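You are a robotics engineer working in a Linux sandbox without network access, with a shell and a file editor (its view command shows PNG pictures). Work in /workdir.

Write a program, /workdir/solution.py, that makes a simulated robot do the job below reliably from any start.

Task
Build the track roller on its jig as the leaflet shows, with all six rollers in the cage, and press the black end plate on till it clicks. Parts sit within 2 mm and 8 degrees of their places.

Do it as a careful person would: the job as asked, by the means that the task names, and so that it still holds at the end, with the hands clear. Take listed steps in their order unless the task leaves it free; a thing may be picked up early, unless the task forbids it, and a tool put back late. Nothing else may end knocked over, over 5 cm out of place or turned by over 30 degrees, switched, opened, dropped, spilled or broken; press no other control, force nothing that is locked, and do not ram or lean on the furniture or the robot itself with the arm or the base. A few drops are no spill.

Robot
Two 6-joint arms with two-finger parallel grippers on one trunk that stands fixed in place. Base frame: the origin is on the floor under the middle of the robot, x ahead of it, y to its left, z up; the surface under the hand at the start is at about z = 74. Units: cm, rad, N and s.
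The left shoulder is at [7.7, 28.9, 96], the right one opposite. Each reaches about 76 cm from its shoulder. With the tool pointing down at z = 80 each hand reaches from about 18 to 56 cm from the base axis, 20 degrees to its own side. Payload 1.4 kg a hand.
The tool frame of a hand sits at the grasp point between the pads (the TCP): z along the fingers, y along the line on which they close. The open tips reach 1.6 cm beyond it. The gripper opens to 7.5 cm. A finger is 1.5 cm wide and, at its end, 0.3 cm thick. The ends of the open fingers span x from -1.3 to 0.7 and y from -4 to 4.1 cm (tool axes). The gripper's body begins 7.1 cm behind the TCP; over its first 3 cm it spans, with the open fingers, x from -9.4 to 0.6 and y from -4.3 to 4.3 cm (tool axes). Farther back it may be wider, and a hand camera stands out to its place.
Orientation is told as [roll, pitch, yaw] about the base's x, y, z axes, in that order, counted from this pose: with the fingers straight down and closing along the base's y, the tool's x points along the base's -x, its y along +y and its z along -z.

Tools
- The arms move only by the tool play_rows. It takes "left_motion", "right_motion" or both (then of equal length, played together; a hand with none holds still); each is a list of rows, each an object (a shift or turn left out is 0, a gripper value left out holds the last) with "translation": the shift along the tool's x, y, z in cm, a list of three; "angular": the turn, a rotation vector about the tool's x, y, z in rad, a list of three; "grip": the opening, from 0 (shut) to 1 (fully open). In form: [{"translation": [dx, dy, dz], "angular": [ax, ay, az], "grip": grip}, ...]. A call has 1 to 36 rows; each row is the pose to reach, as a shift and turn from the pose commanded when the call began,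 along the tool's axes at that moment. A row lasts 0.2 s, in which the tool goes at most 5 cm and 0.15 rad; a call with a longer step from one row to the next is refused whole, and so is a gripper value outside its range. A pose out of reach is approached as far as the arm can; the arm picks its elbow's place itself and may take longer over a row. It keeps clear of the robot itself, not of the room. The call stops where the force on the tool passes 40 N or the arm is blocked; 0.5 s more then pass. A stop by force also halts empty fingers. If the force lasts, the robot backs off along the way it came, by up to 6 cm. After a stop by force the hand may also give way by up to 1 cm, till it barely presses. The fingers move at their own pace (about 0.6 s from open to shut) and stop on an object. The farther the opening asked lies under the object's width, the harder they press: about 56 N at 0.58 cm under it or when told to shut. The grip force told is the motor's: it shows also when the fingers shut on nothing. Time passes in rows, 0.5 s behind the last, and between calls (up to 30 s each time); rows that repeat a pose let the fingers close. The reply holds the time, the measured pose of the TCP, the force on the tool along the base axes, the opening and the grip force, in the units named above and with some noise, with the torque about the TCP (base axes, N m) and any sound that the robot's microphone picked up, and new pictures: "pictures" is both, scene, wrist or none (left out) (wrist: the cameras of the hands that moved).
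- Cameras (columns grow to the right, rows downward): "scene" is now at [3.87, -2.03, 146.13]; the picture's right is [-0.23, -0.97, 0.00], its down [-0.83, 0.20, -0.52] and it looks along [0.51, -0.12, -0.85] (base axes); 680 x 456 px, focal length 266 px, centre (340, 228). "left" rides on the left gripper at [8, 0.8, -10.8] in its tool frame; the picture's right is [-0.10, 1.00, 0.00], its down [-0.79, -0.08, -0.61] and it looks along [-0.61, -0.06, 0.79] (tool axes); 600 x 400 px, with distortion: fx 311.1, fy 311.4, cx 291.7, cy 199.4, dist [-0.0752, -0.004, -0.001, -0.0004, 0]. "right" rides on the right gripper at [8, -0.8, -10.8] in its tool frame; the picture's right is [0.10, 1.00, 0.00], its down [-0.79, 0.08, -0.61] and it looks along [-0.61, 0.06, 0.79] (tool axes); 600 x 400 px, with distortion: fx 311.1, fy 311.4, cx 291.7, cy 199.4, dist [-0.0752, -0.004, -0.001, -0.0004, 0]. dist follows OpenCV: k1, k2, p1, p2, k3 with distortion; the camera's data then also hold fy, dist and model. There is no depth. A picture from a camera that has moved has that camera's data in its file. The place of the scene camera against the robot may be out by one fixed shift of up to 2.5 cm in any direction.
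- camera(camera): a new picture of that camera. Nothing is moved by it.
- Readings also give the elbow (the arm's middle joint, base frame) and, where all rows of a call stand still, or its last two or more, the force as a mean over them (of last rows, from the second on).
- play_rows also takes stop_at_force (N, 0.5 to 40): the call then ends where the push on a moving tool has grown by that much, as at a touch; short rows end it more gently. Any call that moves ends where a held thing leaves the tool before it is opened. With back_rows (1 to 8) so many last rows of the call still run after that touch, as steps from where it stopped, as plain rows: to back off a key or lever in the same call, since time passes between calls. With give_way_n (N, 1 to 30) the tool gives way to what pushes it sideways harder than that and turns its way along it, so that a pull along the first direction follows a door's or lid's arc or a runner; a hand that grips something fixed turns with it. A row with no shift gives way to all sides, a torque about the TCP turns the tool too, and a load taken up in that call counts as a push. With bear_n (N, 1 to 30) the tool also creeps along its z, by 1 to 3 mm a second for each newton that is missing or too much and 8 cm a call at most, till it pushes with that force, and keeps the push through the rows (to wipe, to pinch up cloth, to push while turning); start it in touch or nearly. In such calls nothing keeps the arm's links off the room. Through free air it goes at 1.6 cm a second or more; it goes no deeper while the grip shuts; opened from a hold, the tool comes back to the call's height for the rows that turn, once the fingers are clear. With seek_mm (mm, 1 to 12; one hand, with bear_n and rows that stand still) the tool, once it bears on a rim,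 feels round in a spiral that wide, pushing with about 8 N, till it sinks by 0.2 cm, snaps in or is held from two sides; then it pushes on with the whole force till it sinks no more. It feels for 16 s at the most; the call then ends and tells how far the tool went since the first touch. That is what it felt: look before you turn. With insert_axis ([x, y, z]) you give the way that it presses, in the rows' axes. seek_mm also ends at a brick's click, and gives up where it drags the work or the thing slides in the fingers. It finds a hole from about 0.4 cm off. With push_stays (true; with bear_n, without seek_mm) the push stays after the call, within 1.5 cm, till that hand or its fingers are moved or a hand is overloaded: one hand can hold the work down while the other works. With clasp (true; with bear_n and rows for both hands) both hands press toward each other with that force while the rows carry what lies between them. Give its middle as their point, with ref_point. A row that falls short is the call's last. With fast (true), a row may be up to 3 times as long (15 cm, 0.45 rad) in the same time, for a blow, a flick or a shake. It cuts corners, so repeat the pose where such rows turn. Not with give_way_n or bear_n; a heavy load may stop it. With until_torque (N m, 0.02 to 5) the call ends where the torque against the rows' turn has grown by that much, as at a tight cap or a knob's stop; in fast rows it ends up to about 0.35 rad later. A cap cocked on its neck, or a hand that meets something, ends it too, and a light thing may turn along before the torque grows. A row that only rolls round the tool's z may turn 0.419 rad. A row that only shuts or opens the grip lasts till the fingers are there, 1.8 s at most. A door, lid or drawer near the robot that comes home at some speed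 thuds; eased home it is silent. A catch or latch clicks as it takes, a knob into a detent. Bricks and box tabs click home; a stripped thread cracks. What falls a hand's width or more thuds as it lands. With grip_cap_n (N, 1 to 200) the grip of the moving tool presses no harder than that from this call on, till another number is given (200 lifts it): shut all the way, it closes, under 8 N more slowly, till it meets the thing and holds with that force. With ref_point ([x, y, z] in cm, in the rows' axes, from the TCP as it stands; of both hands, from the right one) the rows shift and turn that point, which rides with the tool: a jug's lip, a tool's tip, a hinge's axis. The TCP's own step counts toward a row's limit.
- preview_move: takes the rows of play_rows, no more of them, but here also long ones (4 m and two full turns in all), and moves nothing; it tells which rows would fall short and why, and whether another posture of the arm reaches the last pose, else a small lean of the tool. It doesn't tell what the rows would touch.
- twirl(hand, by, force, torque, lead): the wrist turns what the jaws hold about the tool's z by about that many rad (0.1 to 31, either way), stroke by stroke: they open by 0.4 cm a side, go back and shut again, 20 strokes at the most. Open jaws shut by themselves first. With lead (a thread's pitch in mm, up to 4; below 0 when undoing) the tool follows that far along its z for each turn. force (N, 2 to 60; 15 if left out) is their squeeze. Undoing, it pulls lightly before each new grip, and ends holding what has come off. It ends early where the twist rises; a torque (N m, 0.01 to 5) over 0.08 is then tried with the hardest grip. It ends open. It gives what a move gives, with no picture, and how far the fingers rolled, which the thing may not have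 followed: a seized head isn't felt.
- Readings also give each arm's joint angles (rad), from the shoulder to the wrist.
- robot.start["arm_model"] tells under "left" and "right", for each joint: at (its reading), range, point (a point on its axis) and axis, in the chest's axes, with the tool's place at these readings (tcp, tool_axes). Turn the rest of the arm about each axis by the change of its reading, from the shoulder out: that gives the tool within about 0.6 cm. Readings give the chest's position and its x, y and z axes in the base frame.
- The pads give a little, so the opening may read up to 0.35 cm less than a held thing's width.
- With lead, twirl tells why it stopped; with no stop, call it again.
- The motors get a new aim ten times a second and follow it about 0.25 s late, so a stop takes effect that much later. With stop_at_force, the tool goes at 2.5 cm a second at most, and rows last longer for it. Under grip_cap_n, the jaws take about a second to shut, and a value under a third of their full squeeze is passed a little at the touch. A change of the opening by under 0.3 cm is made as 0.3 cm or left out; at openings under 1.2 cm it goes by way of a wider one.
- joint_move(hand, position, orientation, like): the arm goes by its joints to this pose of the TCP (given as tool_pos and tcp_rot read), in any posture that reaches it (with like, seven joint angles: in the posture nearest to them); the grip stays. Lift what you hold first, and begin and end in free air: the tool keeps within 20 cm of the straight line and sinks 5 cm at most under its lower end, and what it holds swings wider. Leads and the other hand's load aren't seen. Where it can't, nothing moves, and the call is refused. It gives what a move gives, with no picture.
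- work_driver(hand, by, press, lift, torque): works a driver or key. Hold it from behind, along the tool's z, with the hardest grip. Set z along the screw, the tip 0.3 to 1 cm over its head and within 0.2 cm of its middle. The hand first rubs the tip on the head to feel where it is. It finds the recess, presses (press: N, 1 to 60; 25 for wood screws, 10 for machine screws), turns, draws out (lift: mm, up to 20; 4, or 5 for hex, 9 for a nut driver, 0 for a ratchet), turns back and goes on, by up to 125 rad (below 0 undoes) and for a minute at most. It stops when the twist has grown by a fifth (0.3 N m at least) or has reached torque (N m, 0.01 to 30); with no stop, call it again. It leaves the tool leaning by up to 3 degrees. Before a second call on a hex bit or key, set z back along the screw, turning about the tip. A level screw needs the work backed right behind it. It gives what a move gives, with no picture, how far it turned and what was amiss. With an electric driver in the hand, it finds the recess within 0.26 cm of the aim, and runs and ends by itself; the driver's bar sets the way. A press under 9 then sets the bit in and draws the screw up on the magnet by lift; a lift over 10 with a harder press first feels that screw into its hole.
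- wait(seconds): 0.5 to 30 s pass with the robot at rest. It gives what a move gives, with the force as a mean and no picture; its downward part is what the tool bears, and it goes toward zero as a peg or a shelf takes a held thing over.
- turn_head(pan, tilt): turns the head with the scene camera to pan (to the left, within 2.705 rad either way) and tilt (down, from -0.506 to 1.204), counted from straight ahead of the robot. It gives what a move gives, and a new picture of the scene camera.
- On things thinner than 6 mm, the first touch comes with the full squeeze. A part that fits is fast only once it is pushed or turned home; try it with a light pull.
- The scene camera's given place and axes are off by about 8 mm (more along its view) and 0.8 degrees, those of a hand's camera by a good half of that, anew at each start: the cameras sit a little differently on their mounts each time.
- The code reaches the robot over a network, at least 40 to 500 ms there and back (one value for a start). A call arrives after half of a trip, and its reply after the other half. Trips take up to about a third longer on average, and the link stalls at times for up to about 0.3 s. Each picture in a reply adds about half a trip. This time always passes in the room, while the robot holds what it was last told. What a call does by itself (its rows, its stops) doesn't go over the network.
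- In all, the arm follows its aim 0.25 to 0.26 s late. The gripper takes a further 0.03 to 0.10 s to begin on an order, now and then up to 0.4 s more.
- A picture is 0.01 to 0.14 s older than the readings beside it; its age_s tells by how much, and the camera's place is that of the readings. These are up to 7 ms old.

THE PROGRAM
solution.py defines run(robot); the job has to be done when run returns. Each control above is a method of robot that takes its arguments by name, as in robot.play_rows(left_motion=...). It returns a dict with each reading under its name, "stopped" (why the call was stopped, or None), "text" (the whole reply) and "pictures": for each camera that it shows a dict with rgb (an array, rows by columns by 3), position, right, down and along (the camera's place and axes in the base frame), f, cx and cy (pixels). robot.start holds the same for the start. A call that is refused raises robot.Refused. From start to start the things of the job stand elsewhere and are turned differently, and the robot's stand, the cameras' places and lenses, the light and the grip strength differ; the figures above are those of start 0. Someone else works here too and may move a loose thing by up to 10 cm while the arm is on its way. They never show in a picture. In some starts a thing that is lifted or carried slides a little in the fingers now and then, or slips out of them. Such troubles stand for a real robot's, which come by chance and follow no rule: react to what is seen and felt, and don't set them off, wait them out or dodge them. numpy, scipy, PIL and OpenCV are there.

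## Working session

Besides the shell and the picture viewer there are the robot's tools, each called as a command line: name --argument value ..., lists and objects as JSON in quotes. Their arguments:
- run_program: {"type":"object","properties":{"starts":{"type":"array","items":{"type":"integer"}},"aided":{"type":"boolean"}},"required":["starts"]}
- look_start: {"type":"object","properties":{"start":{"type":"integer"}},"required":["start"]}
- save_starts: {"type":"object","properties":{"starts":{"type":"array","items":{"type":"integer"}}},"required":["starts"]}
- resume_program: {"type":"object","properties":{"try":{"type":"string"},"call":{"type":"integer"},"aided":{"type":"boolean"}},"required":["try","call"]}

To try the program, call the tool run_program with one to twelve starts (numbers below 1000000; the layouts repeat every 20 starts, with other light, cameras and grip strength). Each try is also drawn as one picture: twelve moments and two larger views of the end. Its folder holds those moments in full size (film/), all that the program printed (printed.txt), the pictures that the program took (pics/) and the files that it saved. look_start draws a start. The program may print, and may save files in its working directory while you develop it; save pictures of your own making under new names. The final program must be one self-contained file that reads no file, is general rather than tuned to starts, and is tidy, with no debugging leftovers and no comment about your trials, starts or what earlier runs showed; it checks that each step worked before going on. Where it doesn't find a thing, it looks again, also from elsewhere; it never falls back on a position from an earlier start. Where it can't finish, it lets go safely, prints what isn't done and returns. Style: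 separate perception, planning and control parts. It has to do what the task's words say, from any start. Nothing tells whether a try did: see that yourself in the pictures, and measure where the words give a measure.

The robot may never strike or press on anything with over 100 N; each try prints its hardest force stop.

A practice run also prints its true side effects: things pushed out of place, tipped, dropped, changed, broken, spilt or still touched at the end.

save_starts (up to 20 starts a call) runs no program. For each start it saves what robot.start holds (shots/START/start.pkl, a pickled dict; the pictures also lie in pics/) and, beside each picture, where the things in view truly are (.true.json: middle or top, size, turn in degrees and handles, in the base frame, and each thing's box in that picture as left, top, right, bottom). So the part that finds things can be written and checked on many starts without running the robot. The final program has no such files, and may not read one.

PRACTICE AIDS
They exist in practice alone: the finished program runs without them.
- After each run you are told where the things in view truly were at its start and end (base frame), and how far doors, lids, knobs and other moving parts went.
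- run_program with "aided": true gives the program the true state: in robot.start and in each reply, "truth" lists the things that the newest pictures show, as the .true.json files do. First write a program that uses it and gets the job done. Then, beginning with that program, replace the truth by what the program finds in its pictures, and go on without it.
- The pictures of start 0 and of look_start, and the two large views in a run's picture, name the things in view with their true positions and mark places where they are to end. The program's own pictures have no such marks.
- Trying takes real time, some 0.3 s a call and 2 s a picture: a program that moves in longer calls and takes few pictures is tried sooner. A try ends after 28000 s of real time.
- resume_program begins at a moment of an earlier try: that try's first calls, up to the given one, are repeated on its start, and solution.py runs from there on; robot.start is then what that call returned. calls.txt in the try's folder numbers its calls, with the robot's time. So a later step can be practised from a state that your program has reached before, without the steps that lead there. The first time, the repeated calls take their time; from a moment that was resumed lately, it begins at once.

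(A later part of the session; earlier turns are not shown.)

```bash
cd /workdir && cat src/c_jig.py src/d_parts.py
```

```text
# ======================================================================================
# Perception: the jig
# ======================================================================================

PLATE_TOP = TABLE + 0.8
PLATE_HALF = (4.55, 5.15)
WASHERS = np.array([(x, y, 0) for x in (-3.5, 3.5) for y in (-4.1, 4.1)])


def spot_jig(view, middle, reach):
    """The jig's rough pose (at the table's level), or None: a blue plate with a dark
    boss, on bare wood."""
    grid = Grid(middle, reach, 0.3)
    pixels = view.pixels(grid.points(PLATE_TOP))
    hue, light = view.sample(view.hue, pixels), view.sample(view.light, pixels)
    seen = view.shows(pixels)
    blue = ramp(hue, 0.7, 0.95) * seen
    wood = ramp(-np.abs(hue), -0.45, -0.25) * ramp(light, 0.2, 0.4) * seen
    boss = grid.mean_over(ramp(hue, 0.9, 1.3) + wood, lambda x, y: np.hypot(x, y) < 1.7, 2)
    best = (0.2, None)
    for yaw in np.radians(np.arange(-90, 90, 5)):
        def beyond(x, y):
            along, across = x * np.cos(yaw) + y * np.sin(yaw), y * np.cos(yaw) - x * np.sin(yaw)
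            return np.maximum(np.abs(along) - PLATE_HALF[0], np.abs(across) - PLATE_HALF[1])
        inside = grid.mean_over(
            blue, lambda x, y: ramp(-beyond(x, y), -0.3, 0.3) * (np.hypot(x, y) > 3.3), 9)
        around = grid.mean_over(
            wood - blue, lambda x, y: ramp(-np.abs(beyond(x, y) - 0.8), -1.0, -0.4), 9)
        score = inside * np.maximum(around, 0) * (1 - boss)
        cell = np.unravel_index(np.argmax(score), score.shape)
        if score[cell] > best[0]:
            best = (score[cell], upright(np.r_[grid.xy[cell], TABLE], yaw))
    return best[1]


JIG_BODY = ((0, 2.1, 0.8, 1.9), (0, 0.45, 1.9, 3.8))
BOLT_BODY = ((0, 0.85, 0, 0.97), (0, 0.6, 0, 1.4))


def off_bolts(jig, points):
    """The level distance from points to the nearest of the jig's bolts."""
    return np.min([apart(points, bolt) for bolt in carry(jig, WASHERS)], axis=0)


def jig_outline(eye):
    edges = [ring_edge(eye, 2.176, 0.8, "near", COOL, 1, 60),
             ring_edge(eye, 2.176, 1.92, "far", COOL, 1, 60)]
    for out, along, (depth, half) in ((X, Y, PLATE_HALF), (Y, X, PLATE_HALF[::-1])):
        for way in (out, -out):
            middle = way * (depth + 0.063 * (eye @ way > depth)) + 0.8 * Z
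            ends = 0.94 * half * along
            edges.append(line_edge(middle - ends, middle + ends, way, COOL, -1, 26))
    for washer in WASHERS:
        edges += [ring_edge(eye, 0.85, 0.8, "near", HUE, 1, 16, washer),
                  ring_edge(eye, 0.85, 0.97, "far", HUE, 1, 16, washer)]
    return np.vstack(edges)


def find_jig(view):
    """The jig's pose in a view of the whole bench, or None."""
    rough = spot_jig(view, (42, 0), 32)
    if rough is None:
        return None
    fitter = OutlineFitter(view, jig_outline, JIG_BODY)
    fit = max((fitter.fit(rough @ turn(2, angle), [1, 1, 1.2, 0.01, 0.01, 0.1], windows=(2, 2, 1.5, 1.5))
               for angle in (0, np.pi / 2)), key=lambda fit: fit.support)
    return fit.pose if fit.support > 0.55 else None


def sight_jig_roughly(view, jig, anywhere):
    """How the jig shows to a camera whose pose is only roughly known; None if it doesn't."""
    guess = spot_jig(view, place_of(jig), 14) if anywhere else jig
    if guess is None:
        return None
    guess = upright(place_of(guess), heading_of(jig) + wrap(heading_of(guess) - heading_of(jig), np.pi / 2))
    fit = OutlineFitter(view, jig_outline, JIG_BODY).fit(
        guess, [2, 2, 1.5, 0.06, 0.06, 0.08], 2.0, (-1, 0, 1), (8, 6, 4, 3, 2, 2))
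    return fit if fit.support > 0.6 else None

# ======================================================================================
# Perception: the robot itself
# ======================================================================================

TIP = 1.6
TIP_FRONT, TIP_BACK = 0.6, -0.5
FULL_OPENING = 7.5
PLATFORM, PLATFORM_TOP = 16.0, 85.5


def finger_back(z):
    """The x of a finger's slanted edge."""
    return np.interp(z, [-4.7, -3.8, -2.7, TIP], [-9.4, -6.45, -4.95, TIP_BACK])


def finger_thickness(z):
    return np.interp(z, [-6.0, -2.0, TIP], [2.6, 1.0, 0.3])


def hand_blocker(tool, width, margin=0.15):
    """Tells of points whether they lie in the hand."""
    to_local = invert(tool)

    def contains(points):
        x, y, z = np.moveaxis(carry(to_local, points), -1, 0)
        depth = np.abs(y) - width / 2
        finger = ((z < TIP + margin) & (x > finger_back(z) - 1.5 * margin) & (depth > -margin)
                  & (depth < finger_thickness(z) + margin))
        return (x < TIP_FRONT + margin) & (finger | (z < -5.2) & (np.abs(y) < 7))
    return contains


def off_platform(points):
    """How far points of the base frame keep from the slab that carries the arms."""
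    return beyond_box(points[..., ::2] - (0, PLATFORM_TOP - 2.75), (PLATFORM, 2.75))


def fingers_outline(eye):
    edges = []
    for out in (Y, -Y):
        front, back = (x * X + out * FULL_OPENING / 2 + TIP * Z for x in (TIP_FRONT, TIP_BACK))
        corner = front + 0.3 * out
        edges += [line_edge(front, back, -out, LIGHT, 1, 8),
                  line_edge(back, back + [-2.3, 0, -2.23] + 0.075 * out, -out, LIGHT, 1, 8),
                  line_edge(front + 0.07 * out, corner - 0.07 * out, X, LIGHT, 1, 5),
                  line_edge(corner, corner + 0.27 * out - 1.5 * Z, out, LIGHT, 1, 10)]
    return np.vstack(edges)


def find_fingers(pictures, mount):
    """The camera's true pose on the tool, from pictures of the open fingers, or None."""
    blend = dict(pictures[0], rgb=np.mean([picture["rgb"] for picture in pictures], axis=0))
    fit = OutlineFitter(View(blend, mount), fingers_outline).fit(
        np.eye(4), [0.5, 0.5, 0.5, 0.005, 0.005, 0.005], 1.6, np.arange(-1.2, 1.3, 0.3),
        (4, 3, 2, 2, 2))
    return invert(fit.pose) @ mount if fit.support > 0.7 else None


class ArmModel:
    """Where a tool truly is at given motor angles, as learned from sights of the jig.

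    The errors are, in order: joint offsets (6), joint sag under gravity (6), a shift of
    the arm's base (3), and a turn of the camera on its mount about the fingertips (3).
    origin: where the base frame lies in the room, going by the tool's readings.
    """

    USUAL = np.r_[np.zeros(9), 0.009, 0.006, np.zeros(7)]
    SPREAD = np.r_[0.02, 0.015, 0.02, 0.045, 0.035, 0.045, 1e-4, 0.001, 0.002, 0.005, 0.007, 1e-4,
                   1.8, 1.5, 0.5, 0.005, 0.005, 0.005]
    PLAY = np.diag(np.square([0.07, 0.07, 0.04, 0.004, 0.004, 0.004]))

    def __init__(self, kin, mount):
        self.kin, self.bare_mount = kin, mount
        self.errors = self.USUAL.copy()
        self.sights, self.origin = [], np.zeros(3)

    def mount(self, errors=None):
        swivel = (self.errors if errors is None else errors)[15:]
        return shift(TIP * Z) @ nudge(np.r_[0, 0, 0, swivel]) @ shift(-TIP * Z) @ self.bare_mount

    def bend(self, angles, errors, torques=None):
        torques = self.kin.weight_torques(angles) if torques is None else torques
        return errors[:6] + errors[6:12] * torques

    def tool(self, angles):
        return shift(self.errors[12:15]) @ self.kin.tool(angles + self.bend(angles, self.errors))

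    def camera(self, angles):
        return self.tool(angles) @ self.mount()

    def angles(self, tool):
        """The motor angles that truly put the tool at the given pose(s)."""
        true = self.kin.angles(shift(-self.errors[12:15]) @ tool)
        return true - self.bend(true - self.errors[:6], self.errors)

    def in_platform(self, points):
        return off_platform(points - self.origin) < 0.2

    def on_base(self, tools, points):
        """Where points that ride with the tool poses are in the base frame: truly, and as
        the motors reckon."""
        return np.stack([carried(tools, points) - self.origin,
                         carried(self.kin.tool(self.angles(tools)), points)])

    def learn(self, angles, jig, fit):
        """Takes in that the camera, posed by this model, saw the jig as fit says."""
        weight = np.linalg.cholesky(np.linalg.inv(fit.doubt + self.PLAY)).T
        self.sights.append((angles, invert(self.camera(angles)) @ fit.pose, weight))
        angles, seen, weights = (np.array(column) for column in zip(*self.sights))
        torques = self.kin.weight_torques(angles)

        def misfit(scaled):
            errors = self.USUAL + scaled * self.SPREAD
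            tools = self.kin.tool(angles + self.bend(angles, errors, torques))
            off = invert(jig) @ shift(errors[12:15]) @ tools @ self.mount(errors) @ seen
            steps = np.c_[place_of(off), Rotation.from_matrix(off[:, :3, :3]).as_rotvec()]
            return np.r_[np.einsum("nij,nj->ni", weights, steps).ravel(), scaled]
        best = least_squares(misfit, (self.errors - self.USUAL) / self.SPREAD, loss="soft_l1",
                             f_scale=2.5)
        self.errors = self.USUAL + best.x * self.SPREAD
        self.origin = place_of(self.tool(angles) - self.kin.tool(angles)).mean(0)

# ======================================================================================
# Perception: the parts
# ======================================================================================

# A part's frame lies in the middle of its underside, with z along its axis. The cage's
# x points at a pocket.


def either_way(make_edge):
    """An edge whose background is unknown: it may show in brightness or in hue."""
    return np.vstack([make_edge(LIGHT, 0), make_edge(COOL, 0)])


def race_outline(eye):
    return np.vstack([either_way(lambda *look: ring_edge(eye, 2.585, 0.48, "all", *look, 60)),
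                      ring_edge(eye, 2.59, 0.02, "near", LIGHT, 0, 40),
                      ring_edge(eye, 0.49, 3.65, "all", LIGHT, 1, 40)])


def cage_outline(eye):
    edges = [ring_edge(eye, 1.1, 0.3, "near", COOL, -1, 36), ring_edge(eye, 1.1, 0, "far", COOL, -1, 36),
             ring_edge(eye, 2.24, 0, "near", COOL, 1), ring_edge(eye, 2.24, 0.28, "far", COOL, 1)]
    return np.vstack(edges + [prongs_outline(eye)])


def prongs_outline(eye):
    edges = []
    for prong in turn(2, (np.arange(6) + 0.5) * np.pi / 3):
        waist = carry(prong, [(2.15, 0.38, 1.45), (2.15, -0.38, 1.45), (1.25, 0, 1.45)])
        top = carry(prong, [(2.1, 0.25, 1.8), (2.1, -0.25, 1.8), (1.42, 0, 1.8)])
        for k in range(3):
            out = np.cross(Z, top[k] - top[k - 1])
            edges += [line_edge(top[k - 1], top[k], out, LIGHT, 0, 2),
                      line_edge(waist[k] - 1.1 * Z, waist[k], np.cross(Z, eye - waist[k]), LIGHT, 0, 3)]
            if k != 1:
                edges.append(line_edge(waist[k - 1], waist[k], out, LIGHT, 0, 2))
    return np.vstack(edges)


def tyre_outline(eye):
    return np.vstack([either_way(lambda *look: ring_edge(eye, 2.89, 2.32, "all", *look, 60)),
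                      either_way(lambda *look: ring_edge(eye, 2.34, 2.29, "all", *look, 48))])


def end_plate_outline(eye):
    return np.vstack([ring_edge(eye, 1.5, 0.8, "all", LIGHT, 1), ring_edge(eye, 1.7, 0.8, "all", LIGHT, -1),
                      ring_edge(eye, 2.58, 0.78, "far", LIGHT, 0), ring_edge(eye, 2.58, 0.02, "near", LIGHT, 0)])


def roller_outline(eye):
    """The bevel round the top. At a slant, its near side shows as a bright band."""
    if np.hypot(*eye[:2]) < 0.3 * eye[2]:
        return either_way(lambda *look: ring_edge(eye, 0.59, 1.9, "all", *look, 24))
    return np.vstack([either_way(lambda *look: ring_edge(eye, 0.6, 1.9, "far", *look, 24)),
                      ring_edge(eye, 0.6, 1.9, "near", LIGHT, -1, 24),
                      ring_edge(eye, 0.5, 2.0, "near", LIGHT, 0, 24)])


@dataclass(frozen=True)
class Kind:
    """A kind of part: its shape, how it is held, and how high it sits on the jig.

    body: its tubes (inner and outer radius, foot, top). rims: the circles (radius, height)
    that show as edges. grip_height: of the fingertips over its underside. waist: where on
    its axis it is gripped when it lies askew. facets: in how many equal steps round it the
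    fingers may take hold (0 for anywhere). entry: the height at which its underside may
    first meet the work on the jig. fall: from how high it is let go there.
    """

    name: str
    outline: object
    body: tuple
    grip_width: float
    grip_height: float
    opening: float
    rims: tuple = ()
    waist: float = 0.0
    facets: int = 0
    entry: float = 0.0
    seat: float = 0.0
    fall: float = -0.1

    @property
    def radius(self):
        return max(tube[1] for tube in self.body)

    @property
    def height(self):
        return max(tube[3] for tube in self.body)

    @property
    def core(self):
        """The body, a little shrunk, so that it doesn't hide its own edges."""
        return tuple((inner + 0.1 * (inner > 0), outer - 0.1, foot + 0.08, top - 0.08)
                     for inner, outer, foot, top in self.body)

    @property
    def bulk(self):
        """Tubes that are mostly filled with the part's stuff."""
        return ((1.2, 2.15, 0, 1.4),) if self.outline is cage_outline else self.core

    @property
    def corners(self):
        return [(outer, z) for _, outer, foot, top in self.body for z in (foot, top)]

    @property
    def skin(self):
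        """Points on the part's rims and in its walls."""
        walls = [((inner + outer) / 2, (foot + top) / 2) for inner, outer, foot, top in self.body]
        return np.vstack([radius * spoke(np.arange(12) * np.pi / 6) + z * Z for radius, z in self.corners + walls])

    def contour(self, eye):
        """An outline that holds from every side."""
        return np.vstack([ring_edge(eye, radius, z, "all", LIGHT, 0, int(60 * radius)) for radius, z in self.rims]
                         + [wall_edges(eye, outer, foot, top, LIGHT, 0, int(10 * (top - foot)))
                            for _, outer, foot, top in self.body])


RACE = Kind("inner race", race_outline, body=((0, 2.6, 0, 0.5), (0, 1.0, 0, 2.9), (0, 0.8, 0, 3.7)),
            rims=((2.6, 0), (2.6, 0.5), (1.0, 0.5), (1.0, 2.9), (0.8, 3.7), (0.49, 3.7), (0.49, 0)),
            grip_width=2.0, grip_height=1.3, opening=4.4, waist=0.25, entry=3.9, seat=2.0)
CAGE = Kind("cage", cage_outline, body=((1.1, 2.25, 0, 0.3), (2.25, 2.25, 0, 1.8)),
            rims=((2.25, 0), (2.25, 0.3), (1.1, 0), (1.1, 0.3)),
            grip_width=4.3, grip_height=0.65, opening=6.0, waist=0.25, facets=6, entry=5.7, seat=2.5)
TYRE = Kind("tyre", tyre_outline, body=((2.33, 2.95, 0, 2.35),),
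            rims=((2.93, 0), (2.93, 2.35), (2.33, 0), (2.33, 2.35)),
            grip_width=5.9, grip_height=0.9, opening=7.5, waist=1.3, entry=4.5, seat=2.5)
ROLLER = Kind("roller", roller_outline, body=((0, 0.6, 0, 2.0),), rims=((0.6, 0.05), (0.6, 1.95)),
              grip_width=1.2, grip_height=1.2, opening=2.7, waist=1.55, entry=4.9, seat=2.8, fall=1.05)
FALLEN_ROLLER = Kind("fallen roller", None, body=((0, 1.1, 0, 1.2),),
                     grip_width=1.2, grip_height=0.2, opening=2.7, facets=2)
END_PLATE = Kind("end plate", end_plate_outline, body=((0.85, 2.6, 0, 0.8),),
                 rims=((2.6, 0), (2.6, 0.8), (0.85, 0), (0.85, 0.8), (1.5, 0.8), (1.7, 0.8)),
                 grip_width=5.2, grip_height=0.15, opening=6.9, waist=0.4, entry=5.7, seat=4.9)
PARTS = (RACE, CAGE, TYRE, ROLLER, END_PLATE)
PITCH_RADIUS = 1.66


@dataclass(eq=False)
class Thing:
    """A part on the bench or on the jig. A fallen roller's x lies along its axis.

    score: how much it looks like such a part. sure: it has been seen from close by.
    """

    kind: Kind
    pose: np.ndarray
    score: float = 1.0
    sure: bool = False

    @property
    def foot(self):
        return place_of(self.pose)

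    @property
    def middle(self):
        return carry(self.pose, self.kind.height / 2 * Z)

    @property
    def askew(self):
        return lean_of(self.pose) > 0.15

    @property
    def part(self):
        """The kind of part it is, however it lies."""
        return ROLLER if self.kind is FALLEN_ROLLER else self.kind

    @property
    def claim(self):
        """Its claim to its spot. Bits of the larger parts may look like rollers."""
        return 2.0 if self.sure else min(self.score, 0.62 if self.part is ROLLER else 1.0)
```

```bash
cd /workdir && cat src/e1_survey.py src/e2_close.py
```

```text
# ======================================================================================
# Perception: the bench
# ======================================================================================


class TopView:
    """Views of the bench, laid onto a grid at any height and blended."""

    def __init__(self, views, middle, reach, cell=0.2):
        self.views, self.grid, self.layers = views, Grid(middle, reach, cell), {}

    def layer(self, feature, height):
        if (feature, height) not in self.layers:
            total = count = 0
            for view in self.views:
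                pixels = view.pixels(self.grid.points(TABLE + height))
                shown = view.shows(pixels) * view.sample(view.unblocked, pixels)
                total, count = total + shown * view.sample(getattr(view, feature), pixels), count + shown
            self.layers[feature, height] = total / np.maximum(count, 1)
        return self.layers[feature, height]

    def in_plain_view(self, margin):
        """The cells that, with a margin round them, show in one of the views."""
        shown = np.zeros(self.grid.xy.shape[:2], bool)
        for view in self.views:
            pixels = view.pixels(self.grid.points(TABLE + 1))
            shown |= view.shows(pixels) & (view.sample(view.unblocked, pixels) > 0.5)
        return ndimage.distance_transform_edt(shown) * self.grid.cell > margin

    def ring(self, feature, height, inner, outer, arc=(-np.pi, np.pi)):
        """For each cell, the feature's mean over a ring round it, or over an arc of that."""
        def shape(x, y):
            radius, angle = np.hypot(x, y), np.arctan2(y, x)
            return (radius >= inner) & (radius <= outer) & (angle >= arc[0]) & (angle <= arc[1])
        return self.grid.mean_over(self.layer(feature, height), shape, outer)

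    def all_round(self, *ring):
        """Like ring, but of its faintest sixth."""
        return np.min([self.ring(*ring, (start, start + np.pi / 3))
                       for start in np.arange(-3, 3) * np.pi / 3], axis=0)

    def lone_disc(self, height):
        """For each cell, how much it looks like a roller's top with no more steel round it."""
        return self.ring("mirror", height, 0, 0.45) - 2 * self.ring("mirror", height, 0.85, 1.25)

    def likeness(self, kind):
        """For each cell, how much it looks as if such a part stood on the table there."""
        ring, all_round = self.ring, self.all_round
        if kind is ROLLER:
            return ring("steel", 2.0, 0, 0.45) * ramp(-ring("foreign", 2.0, 1.1, 1.7), -0.5, -0.1)
        alone = ramp(-ring("foreign", 0.7, 3.5, 4.3), -0.75, -0.35)
        if kind is CAGE:
            return alone * ramp(all_round("brass", 0.8, 1.2, 2.2) - ring("brass", 0.8, 3, 4) / 2, 0, 0.35)
        if kind is TYRE:
            return alone * all_round("steel", 2.35, 2.45, 2.85) * ramp(-ring("steel", 2.35, 0, 2), -0.8, -0.3)
        white_ring = ramp(ring("shade", 0.8, 2.0, 2.4) - ring("shade", 0.8, 1.45, 1.75), 0.15, 0.45)
        if kind is RACE:
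            return alone * all_round("steel", 0.5, 1.8, 2.4) * (1 - ndimage.maximum_filter(white_ring, 5))
        return (alone * white_ring * ramp(all_round("shade", 0.8, 2.0, 2.4), 0.1, 0.45)
                * ramp(ring("steel", 0.8, 1.2, 2.3), 0.25, 0.55))

    def peaks(self, kind, scores, least, height=0.0):
        """The things that the scores point at, the best first."""
        tops = (scores >= ndimage.maximum_filter(scores, 7)) & (scores > least)
        things = []
        for score, xy in sorted(zip(scores[tops], self.grid.xy[tops]), key=lambda top: -top[0]):
            if all(apart(xy, thing.foot) > 2 * kind.radius for thing in things):
                things.append(Thing(kind, upright(np.r_[xy, TABLE + height]), float(score)))
        return things


BLOCK_HALF, BLOCK_HEIGHT = (4.0, 5.8), 1.2
BLOCK_HOLES = np.array([(x, y, 0) for x in (-2.1, 2.1) for y in (-4.0, 0, 4.0)])


def spot_block(above):
    """The pose of the wooden block, known by its six holes, or None."""
    darker = above.ring("shade", BLOCK_HEIGHT, 0, 0.5) - above.ring("shade", BLOCK_HEIGHT, 0.9, 1.4)
    filled = above.ring("steel", BLOCK_HEIGHT + 1, 0, 0.5)
    holes = np.maximum(ramp(darker, 0, 0.4), filled) * (1 - above.ring("foreign", BLOCK_HEIGHT, 0.9, 2.5)) ** 3
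    best = (0.2, None)
    for yaw in np.radians(np.arange(-90, 90, 3)):
        marks = np.sort([np.roll(holes, -np.rint(hole[:2] / above.grid.cell).astype(int), (0, 1))
                         for hole in carry(turn(2, yaw), BLOCK_HOLES)], axis=0)[:4].mean(0)
        cell = np.unravel_index(np.argmax(marks), marks.shape)
        if marks[cell] > best[0]:
            best = (marks[cell], upright(np.r_[above.grid.xy[cell], TABLE], yaw))
    return best[1]


def spot_fallen_roller(view, point):
    """The pose of a roller that lies on its side near point, or None: a steel oblong."""
    above = TopView([view], point, 3.0, 0.05)
    steel = ndimage.binary_opening(above.layer("steel", point[2] - TABLE + 1.05) > 0.5, iterations=3)
    patches, count = ndimage.label(steel)
    for cells in sorted((above.grid.xy[patches == index + 1] for index in range(count)),
                        key=lambda cells: apart(cells.mean(0), point))[:1]:
        spreads, ways = np.linalg.eigh(np.cov(cells.T))
        breadth, length = np.sqrt(12 * spreads)
        if 1.5 < length < 2.6 and 0.45 < breadth < min(1.25, length / 1.55):
            across = ways[:, 0]
            to_eye = unit(view.eye - point)[:2] @ across
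            middle = cells.mean(0) - 0.2 * to_eye * across
            return upright(np.r_[middle, point[2]], np.arctan2(ways[1, 1], ways[0, 1]))
    return None


@dataclass
class Solid:
    """An upright prism that stands on a rectangle widened by radius. Where a touch from
    above does no harm, the room over it counts several times."""

    pose: np.ndarray
    half: tuple
    radius: float
    top: float
    over: float = 1.0

    def beyond(self, points):
        return beyond_box(carry(invert(self.pose), points), self.half) - self.radius

    def distance(self, points):
        return np.maximum(self.beyond(points), self.over * (points[..., 2] - self.top))


def overlap(one, other):
    return apart(one.foot, other.foot) < one.kind.radius + other.kind.radius - 0.3


class Bench:
    """What is known of the bench: the jig, the block, the parts, and what else is there.

    refuted: suspects that a close look didn't bear out, each with the camera's place.
    failures: the spots of parts that couldn't be taken, once for each attempt.
    lost: a part that left the fingers and hasn't been seen since, as it was last held.
    """

    BAY = 25.0

    def __init__(self, view, jig):
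        self.jig, self.lost = jig, None
        self.loose, self.built, self.refuted, self.failures = [], [], [], []
        above = TopView([view], (44, 0), 48)
        self.grid = above.grid
        cells = self.grid.points(TABLE)
        hidden = cells[..., 0] < PLATFORM + 6
        foreign = above.layer("foreign", 0) * (apart(cells, self.axis) > 9)
        bulk = self.grid.mean_over(foreign, lambda x, y: np.hypot(x, y) < 4.5, 4.5) > 0.72
        self.scenery = (self.distance_to(bulk) < 2.8) & ~hidden
        self.block = spot_block(TopView([view], self.axis, 26))
        self.survey(above)
        self.heights = self.other_heights(above, (foreign > 0.5) & ~hidden)

    @property
    def axis(self):
        return place_of(self.jig)

    def beyond_block(self, points):
        if self.block is None:
            return np.full(np.shape(points)[:-1], np.inf)
        return beyond_box(carry(invert(self.block), points), BLOCK_HALF)

    def ground(self, point):
        """The point dropped onto what carries a part there: jig plate, block or table."""
        on_plate = beyond_box(carry(invert(self.jig), point), PLATE_HALF) < 0.2
        height = PLATE_TOP if on_plate else TABLE + BLOCK_HEIGHT * (self.beyond_block(point) < 0)
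        return np.r_[point[:2], height]

    def depths(self, points):
        """How deep points lie in the table, the jig or the work; below zero outside."""
        heights = points[..., 2]
        on_plate = -beyond_box(carry(invert(self.jig), points), PLATE_HALF)
        depths = [TABLE - heights, np.minimum(on_plate, PLATE_TOP - heights)]
        for pose, body in ([(self.jig, JIG_BODY)] + [(pose, BOLT_BODY) for pose in self.jig @ shift(WASHERS)]
                           + [(thing.pose, thing.kind.body) for thing in self.built]):
            radius, z = apart(points, place_of(pose)), heights - pose[2, 3]
            depths += [np.min([outer - radius, radius - (inner or -outer), z - foot, top - z], axis=0)
                       for inner, outer, foot, top in body]
        return np.max(depths, axis=0)

    def distance_to(self, cells):
        return ndimage.distance_transform_edt(~cells) * self.grid.cell

    def other_heights(self, above, foreign):
        """How high things may stand that are no part of the job. Leaflets lean back."""
        cells = self.grid.points(TABLE)
        for thing in (thing for kind in PARTS for thing in self.likeliest(kind)):
            foreign &= apart(cells, thing.foot) > thing.kind.radius + 0.5 + 0.9 * thing.kind.height
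        foreign = ndimage.binary_opening(foreign, iterations=2)
        pale = above.layer("steel", 0) * (above.layer("shade", 0) < -0.1)
        paper = self.scenery & (self.grid.mean_over(pale, lambda x, y: np.hypot(x, y) < 4, 4) > 0.2)
        slope = 2.2 * self.distance_to(~(self.scenery | foreign))
        others = foreign & (self.distance_to(paper) > 2)
        return np.where(self.distance_to(others) < 0.8, 6.0, 0) + np.minimum(slope, 27) * (
            (self.distance_to(paper) <= 2) & (foreign | self.scenery))

    def survey(self, above):
        """Notes what looks like a part on the table."""
        cells = above.grid.points(TABLE)
        plausible = (~self.grid.lookup(self.scenery, cells) & (cells[..., 0] > PLATFORM)
                     & (beyond_box(carry(invert(self.jig), cells), PLATE_HALF) > 0.5) & above.in_plain_view(1.2))
        for kind in filter(self.missing, PARTS):
            for thing in above.peaks(kind, above.likeness(kind) * plausible, 0.3):
                self.suspect(thing)

    def review(self, view, point):
        """Takes in a close view of a point's surroundings. Rollers suspected on bare wood go."""
        above = TopView([view], point, 16)
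        bare = above.in_plain_view(1.2) & (ndimage.maximum_filter(above.ring("mirror", 2.0, 0, 0.45), 9) < 0.2)
        self.loose = [thing for thing in self.loose if thing.sure or thing.kind is not ROLLER
                      or apart(thing.foot, point) > 9 or not above.grid.lookup(bare, thing.foot)]
        self.survey(above)

    def survey_jig(self, views):
        """Notes the rollers on and close to the jig, whose tops agree in many views."""
        above = TopView(views, self.axis, 10.0, 0.1)
        local = carry(invert(self.jig), above.grid.points(TABLE))
        beyond = beyond_box(local, PLATE_HALF)
        on_plate = ((beyond < 0.2) & (apart(local, 0 * Z) > (3.4 if self.built else 2.6))
                    & (off_bolts(np.eye(4), local) > 1.0))
        beside = (beyond > 0.4) & (beyond < 3.0)
        for kind, height, top, plausible in ((ROLLER, PLATE_TOP - TABLE, 2.8, on_plate),
                                             (ROLLER, 0, 2.0, beside), (FALLEN_ROLLER, 0, 1.0, beside)):
            scores = above.ring("steel", top, 0, 0.4) - above.ring("steel", top, 0.9, 1.3)
            for thing in above.peaks(kind, scores * plausible, 0.45, height):
                if kind is ROLLER:
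                    thing.score, thing.sure = 1.0, True
                    self.loose = [other for other in self.loose
                                  if other.part is not ROLLER or apart(other.foot, thing.foot) > 1.1]
                if not any(overlap(thing, other) and self.credit(other) > 0.5 for other in self.loose):
                    self.loose.append(thing)

    def suspect(self, thing):
        """Notes a thing, unless its spot is known to be taken or it has been noted before."""
        rivals = [other for other in self.loose
                  if overlap(thing, other) and (other.sure or other.part is thing.part)]
        if not any(other.sure or other.score > thing.score for other in rivals):
            self.loose = [other for other in self.loose if other not in rivals] + [thing]

    def credit(self, thing):
        """How likely a noted thing is to be the part that it looks like."""
        credit = 0.8 ** self.failures_at(thing.foot)
        if thing.sure:
            return credit
        outdone = any(other.claim > thing.claim and overlap(thing, other) for other in self.loose)
        astray = ramp(abs(carry(invert(self.jig), thing.foot)[1]), self.BAY, self.BAY + 3)
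        return (credit * thing.score * 0.6 ** len(self.vain_looks(thing)) * (1 - 0.5 * astray)
                * (0.3 if outdone else 1) * (0.45 if self.beyond_block(thing.foot) < 1.0 else 1))

    def failures_at(self, point):
        return sum(apart(foot, point) < 1.5 for foot in self.failures)

    def vain_looks(self, thing):
        """From where such a thing has been looked for at its spot, in vain."""
        return [eye for other, eye in self.refuted
                if other.part is thing.part and apart(other.foot, thing.foot) < 1.5]

    def missing(self, kind):
        """How many parts of the kind the work on the jig still lacks."""
        return (6 if kind is ROLLER else 1) - sum(thing.kind is kind for thing in self.built)

    def likeliest(self, kind):
        """The loose things most likely to be the missing parts of the kind."""
        things = [thing for thing in self.loose if thing.part is kind]
        return sorted(things, key=self.credit, reverse=True)[:self.missing(kind)]

    def seats(self, kind):
        """The poses on the jig that wait for a part of the kind."""
        if kind is not ROLLER:
            return [self.jig @ upright(kind.seat * Z, np.pi / 6)]
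        cage = next(thing for thing in self.built if thing.kind is CAGE)
        pockets = [upright(self.axis + ROLLER.seat * Z, heading_of(cage.pose) + k * np.pi / 3)
                   @ shift(PITCH_RADIUS * X) for k in range(6)]
        return [pocket for pocket in pockets if all(
            thing.kind is not ROLLER or apart(thing.foot, place_of(pocket)) > 0.8 for thing in self.built)]

    def confirm(self, thing):
        """Takes a part as found by a close look, in place of whatever was suspected there."""
        self.loose = [other for other in self.loose if not overlap(thing, other)] + [thing]
        shadow = thing.kind.radius + 1.5 + 0.9 * thing.kind.height
        self.heights[(apart(self.grid.xy, thing.foot) < shadow) & ~self.scenery] = 0

    def forget(self, thing):
        self.loose = [other for other in self.loose if other is not thing]

    def build_in(self, thing):
        """Takes a part as seated on the jig."""
        foot = np.r_[(thing.foot if thing.kind is ROLLER else self.axis)[:2], TABLE + thing.kind.seat]
        self.built.append(Thing(thing.kind, upright(foot, heading_of(thing.pose)), sure=True))
        self.lost = None
        self.loose = [other for other in self.loose
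                      if self.missing(other.part) and apart(other.foot, self.axis) > 3]

    def obstacles(self):
        """The loose things that are likely to be real."""
        likely = [thing for kind in PARTS for thing in self.likeliest(kind)]
        return [thing for thing in self.loose if thing.sure or thing in likely or self.credit(thing) > 0.7]

    def solids(self, without=None):
        """What stands in a hand's way, other than the heights and the thing left out."""
        solids = [Solid(self.jig, PLATE_HALF, 0.05, PLATE_TOP + 0.4),
                  Solid(self.jig, (0, 0), 2.2, TABLE + 2.0), Solid(self.jig, (0, 0), 0.5, TABLE + 3.9)]
        if self.block is not None:
            solids.append(Solid(self.block, BLOCK_HALF, 0.3, TABLE + BLOCK_HEIGHT))
        for thing in self.built + self.obstacles():
            if thing is not without:
                margin, over = (0, 4) if thing in self.built else (0.25, 1)
                solids += [Solid(thing.pose, (0, 0), outer + margin, thing.foot[2] + top, over)
                           for _, outer, _, top in thing.kind.body]
        return solids

# ======================================================================================
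# Perception: close looks
# ======================================================================================

LEAST_SUPPORT = {RACE: 0.45, CAGE: 0.35, TYRE: 0.35, ROLLER: 0.3, END_PLATE: 0.6}


def bodies(things, drift=np.eye(4)):
    return [tubes(drift @ thing.pose, thing.kind.body) for thing in things]


def fit_part(view, kind, guess, spread, reach=0.0, heights=(0.0,), blockers=()):
    fitter = OutlineFitter(view, kind.outline, kind.core, blockers)
    return fitter.fit(guess, spread, reach, heights, (3, 2, 2, 2))


def locate(view, kind, guess, blockers=(), turns=(0.0,)):
    """Fits a part that stands near guess, starting from each of the turns."""
    spread = [0.8, 0.8, 0.01, 0.003, 0.003, 0.1 if kind is CAGE else 1e-4]
    fit = max((fit_part(view, kind, guess @ turn(2, angle), spread, 0.8, blockers=blockers)
               for angle in turns), key=lambda fit: fit.support)
    dbg('locate', kind.name, fit.support, fit.seen, 10 * step_between(guess, fit.pose)[:3], fits=[(kind.name, fit.pose)]) #dbg
    return Fit(upright(place_of(fit.pose), heading_of(fit.pose)), fit.support, fit.seen)


def shows_part(fit, kind, share=1.0):
    return fit.support > share * LEAST_SUPPORT[kind] and fit.seen > 0.3


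def round_top(view, channel, roller, radii):
    """A channel's values on circles at the height of a roller's top."""
    points = np.multiply.outer(radii, spoke(np.arange(24) * np.pi / 12)) + ROLLER.height * Z
    return view.sample(channel, view.pixels(carry(roller, points)))


def has_plain_top(view, roller, steel):
    """Whether there is an even face of steel where the roller's top would be."""
    light, steel = (round_top(view, channel, roller, (0.1, 0.25, 0.36)) for channel in (view.light, steel))
    return light.std() < 0.15 * (light.mean() + 0.2) and steel.mean() > 0.75


def stands_alone(view, roller):
    return round_top(view, view.mirror, roller, (0.75, 0.88)).mean() < 0.42


def recognise(view, bench, thing, reach):
    """The part, exactly placed, if the view shows it within reach of where it was; or None."""
    kind = thing.part
    above = TopView([view], thing.foot, reach + 5, 0.1 if kind is ROLLER else 0.2)
    scores = above.likeness(kind)
    if kind is ROLLER:
        scores = np.maximum(scores, above.lone_disc(thing.foot[2] - TABLE + kind.height))
    peaks = above.peaks(kind, scores * (apart(above.grid.xy, thing.foot) < reach), 0.4)
    dbg('recognise', kind.name, thing.foot, thing.score, [(p.score, p.foot - thing.foot) for p in peaks]) #dbg
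    if not peaks:
        return None
    foot = bench.ground(min(peaks, key=lambda peak: apart(peak.foot, thing.foot) - 3 * peak.score).foot)
    if kind is ROLLER:
        if off_bolts(bench.jig, foot) < 0.9:
            return None
        fallen = spot_fallen_roller(view, foot)
        if fallen is not None:
            return Thing(FALLEN_ROLLER, fallen, sure=True)
    fit = locate(view, kind, upright(foot), bodies(bench.built) + [tubes(bench.jig, JIG_BODY)],
                 np.radians([0, 15, 30, -15] if kind is CAGE else [0]))
    if kind is ROLLER and not (has_plain_top(view, fit.pose, view.mirror) and stands_alone(view, fit.pose)):
        return None
    return Thing(kind, fit.pose, sure=True) if shows_part(fit, kind) else None


def relocate(view, bench, thing):
    """A known part's pose in the terms of the view, or None if it has gone. Where the view
    can't tell, the pose stands."""
    if not in_sight(view, thing.foot[None] + thing.kind.height * Z, view.blockers[1:])[0]:
        return thing.pose
    if thing.kind is FALLEN_ROLLER:
        pose = spot_fallen_roller(view, thing.foot)
        if pose is None or apart(place_of(pose), thing.foot) > 0.8:
            return None
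        return pose @ turn(2, np.pi * ((invert(thing.pose) @ pose)[0, 0] < 0))
    fit = locate(view, thing.kind, thing.pose, bodies(bench.built))
    return fit.pose if shows_part(fit, thing.kind, 0.75) else None


def triangulate(view, seen, known):
    """A part seen at a slant lies somewhere along the line of sight. Slides it along that
    line, by a share, toward where it is known to stand."""
    sight = carry(seen, Z) - view.eye
    sight = sight / sight[2]
    gap = np.clip((place_of(known) - place_of(seen))[:2] @ sight[:2], -0.5, 0.5)
    return shift(gap / (1.0 + sight[:2] @ sight[:2]) * sight) @ seen


def sight_jig(view, bench, blockers=()):
    """How the jig shows in a close view; None if it doesn't."""
    fit = OutlineFitter(view, jig_outline, JIG_BODY, bodies(bench.built) + list(blockers)).fit(
        bench.jig, [0.25, 0.25, 0.2, 0.01, 0.01, 0.01], 0.5, windows=(4, 3, 2, 2))
    dbg(fits=[('jig', fit.pose)]) #dbg
    if fit.seen > 0.3: dbg('jig', fit.support, fit.seen, step_between(bench.jig, fit.pose) * [10, 10, 10, 57, 57, 57]) #dbg
    return fit if fit.support > 0.55 and fit.seen > 0.3 else None


def sight_load(view, kind, guess, loose, blockers=()):
    """Fits the held part. loose: it may have slid between the fingers since guess."""
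    swing = 0.01 if kind is ROLLER else 0.03
    spread = [0.3, 0.04, 0.15, 0.006, swing, 0.02 if kind is CAGE else 1e-4] if loose else [
        0.15, 0.06, 0.02, 0.004, 0.004, 0.03 if kind is CAGE else 1e-4]
    fit = fit_part(view, kind, guess, spread, 0.25, blockers=blockers)
    dbg('load', fit.support, fit.seen, step_between(guess, fit.pose) * [10, 10, 10, 57, 57, 57], fits=[(kind.name, fit.pose)]) #dbg
    return fit


def sight_tyre(view, jig, blockers):
    """How far the seated tyre lies off the jig's axis."""
    seat = jig @ shift(TYRE.seat * Z)
    fit = fit_part(view, TYRE, seat, [0.1, 0.1, 0.01, 0.002, 0.002, 1e-4], 0.2, blockers=blockers)
    dbg('gap', fit.support, 10 * (place_of(fit.pose) - place_of(seat)), fits=[('tyre', fit.pose)]) #dbg
    return (place_of(fit.pose) - place_of(seat)) * shows_part(fit, TYRE)


def sight_work(view, bench, kind, seats):
    """The part that a steep view, tied to the jig, shows at or over one of the seats; or None."""
    spread = [0.1, 0.1, 0.2, 0.03, 0.03, 0.1 if kind is CAGE else 1e-4]
    best, found = LEAST_SUPPORT[kind], None
    for seat in seats:
        for height in np.array([0, 0.6, 1.0]) * (kind.entry - kind.seat):
            fit = fit_part(view, kind, seat @ shift(height * Z), spread, 0.2,
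                           blockers=bodies(thing for thing in bench.built if thing.kind is not ROLLER))
            solid = kind is not ROLLER or has_plain_top(view, fit.pose, view.steel)
            if solid: dbg('work', kind.name, height, fit.support, fit.seen, step_between(seat, fit.pose) * [10, 10, 10, 57, 57, 57]) #dbg
            worth = fit.support - 0.12 * (height > 0)
            if solid and fit.seen > 0.3 and worth > best:
                best, found = worth, Thing(kind, fit.pose, sure=True)
    if found: dbg(fits=[(kind.name, found.pose)]) #dbg
    return found


def is_seated(thing, seats):
    """Whether a part on the jig is down on one of the seats, as near as a view can tell."""
    seat = min(seats, key=lambda seat: apart(place_of(seat), thing.foot))
    turned = thing.kind is CAGE and abs(wrap(heading_of(invert(seat) @ thing.pose), np.pi / 3)) > 0.11
    proud = thing.foot[2] - seat[2, 3] > 0.6
    return not (turned or proud or apart(place_of(seat), thing.foot) > 0.35)
```

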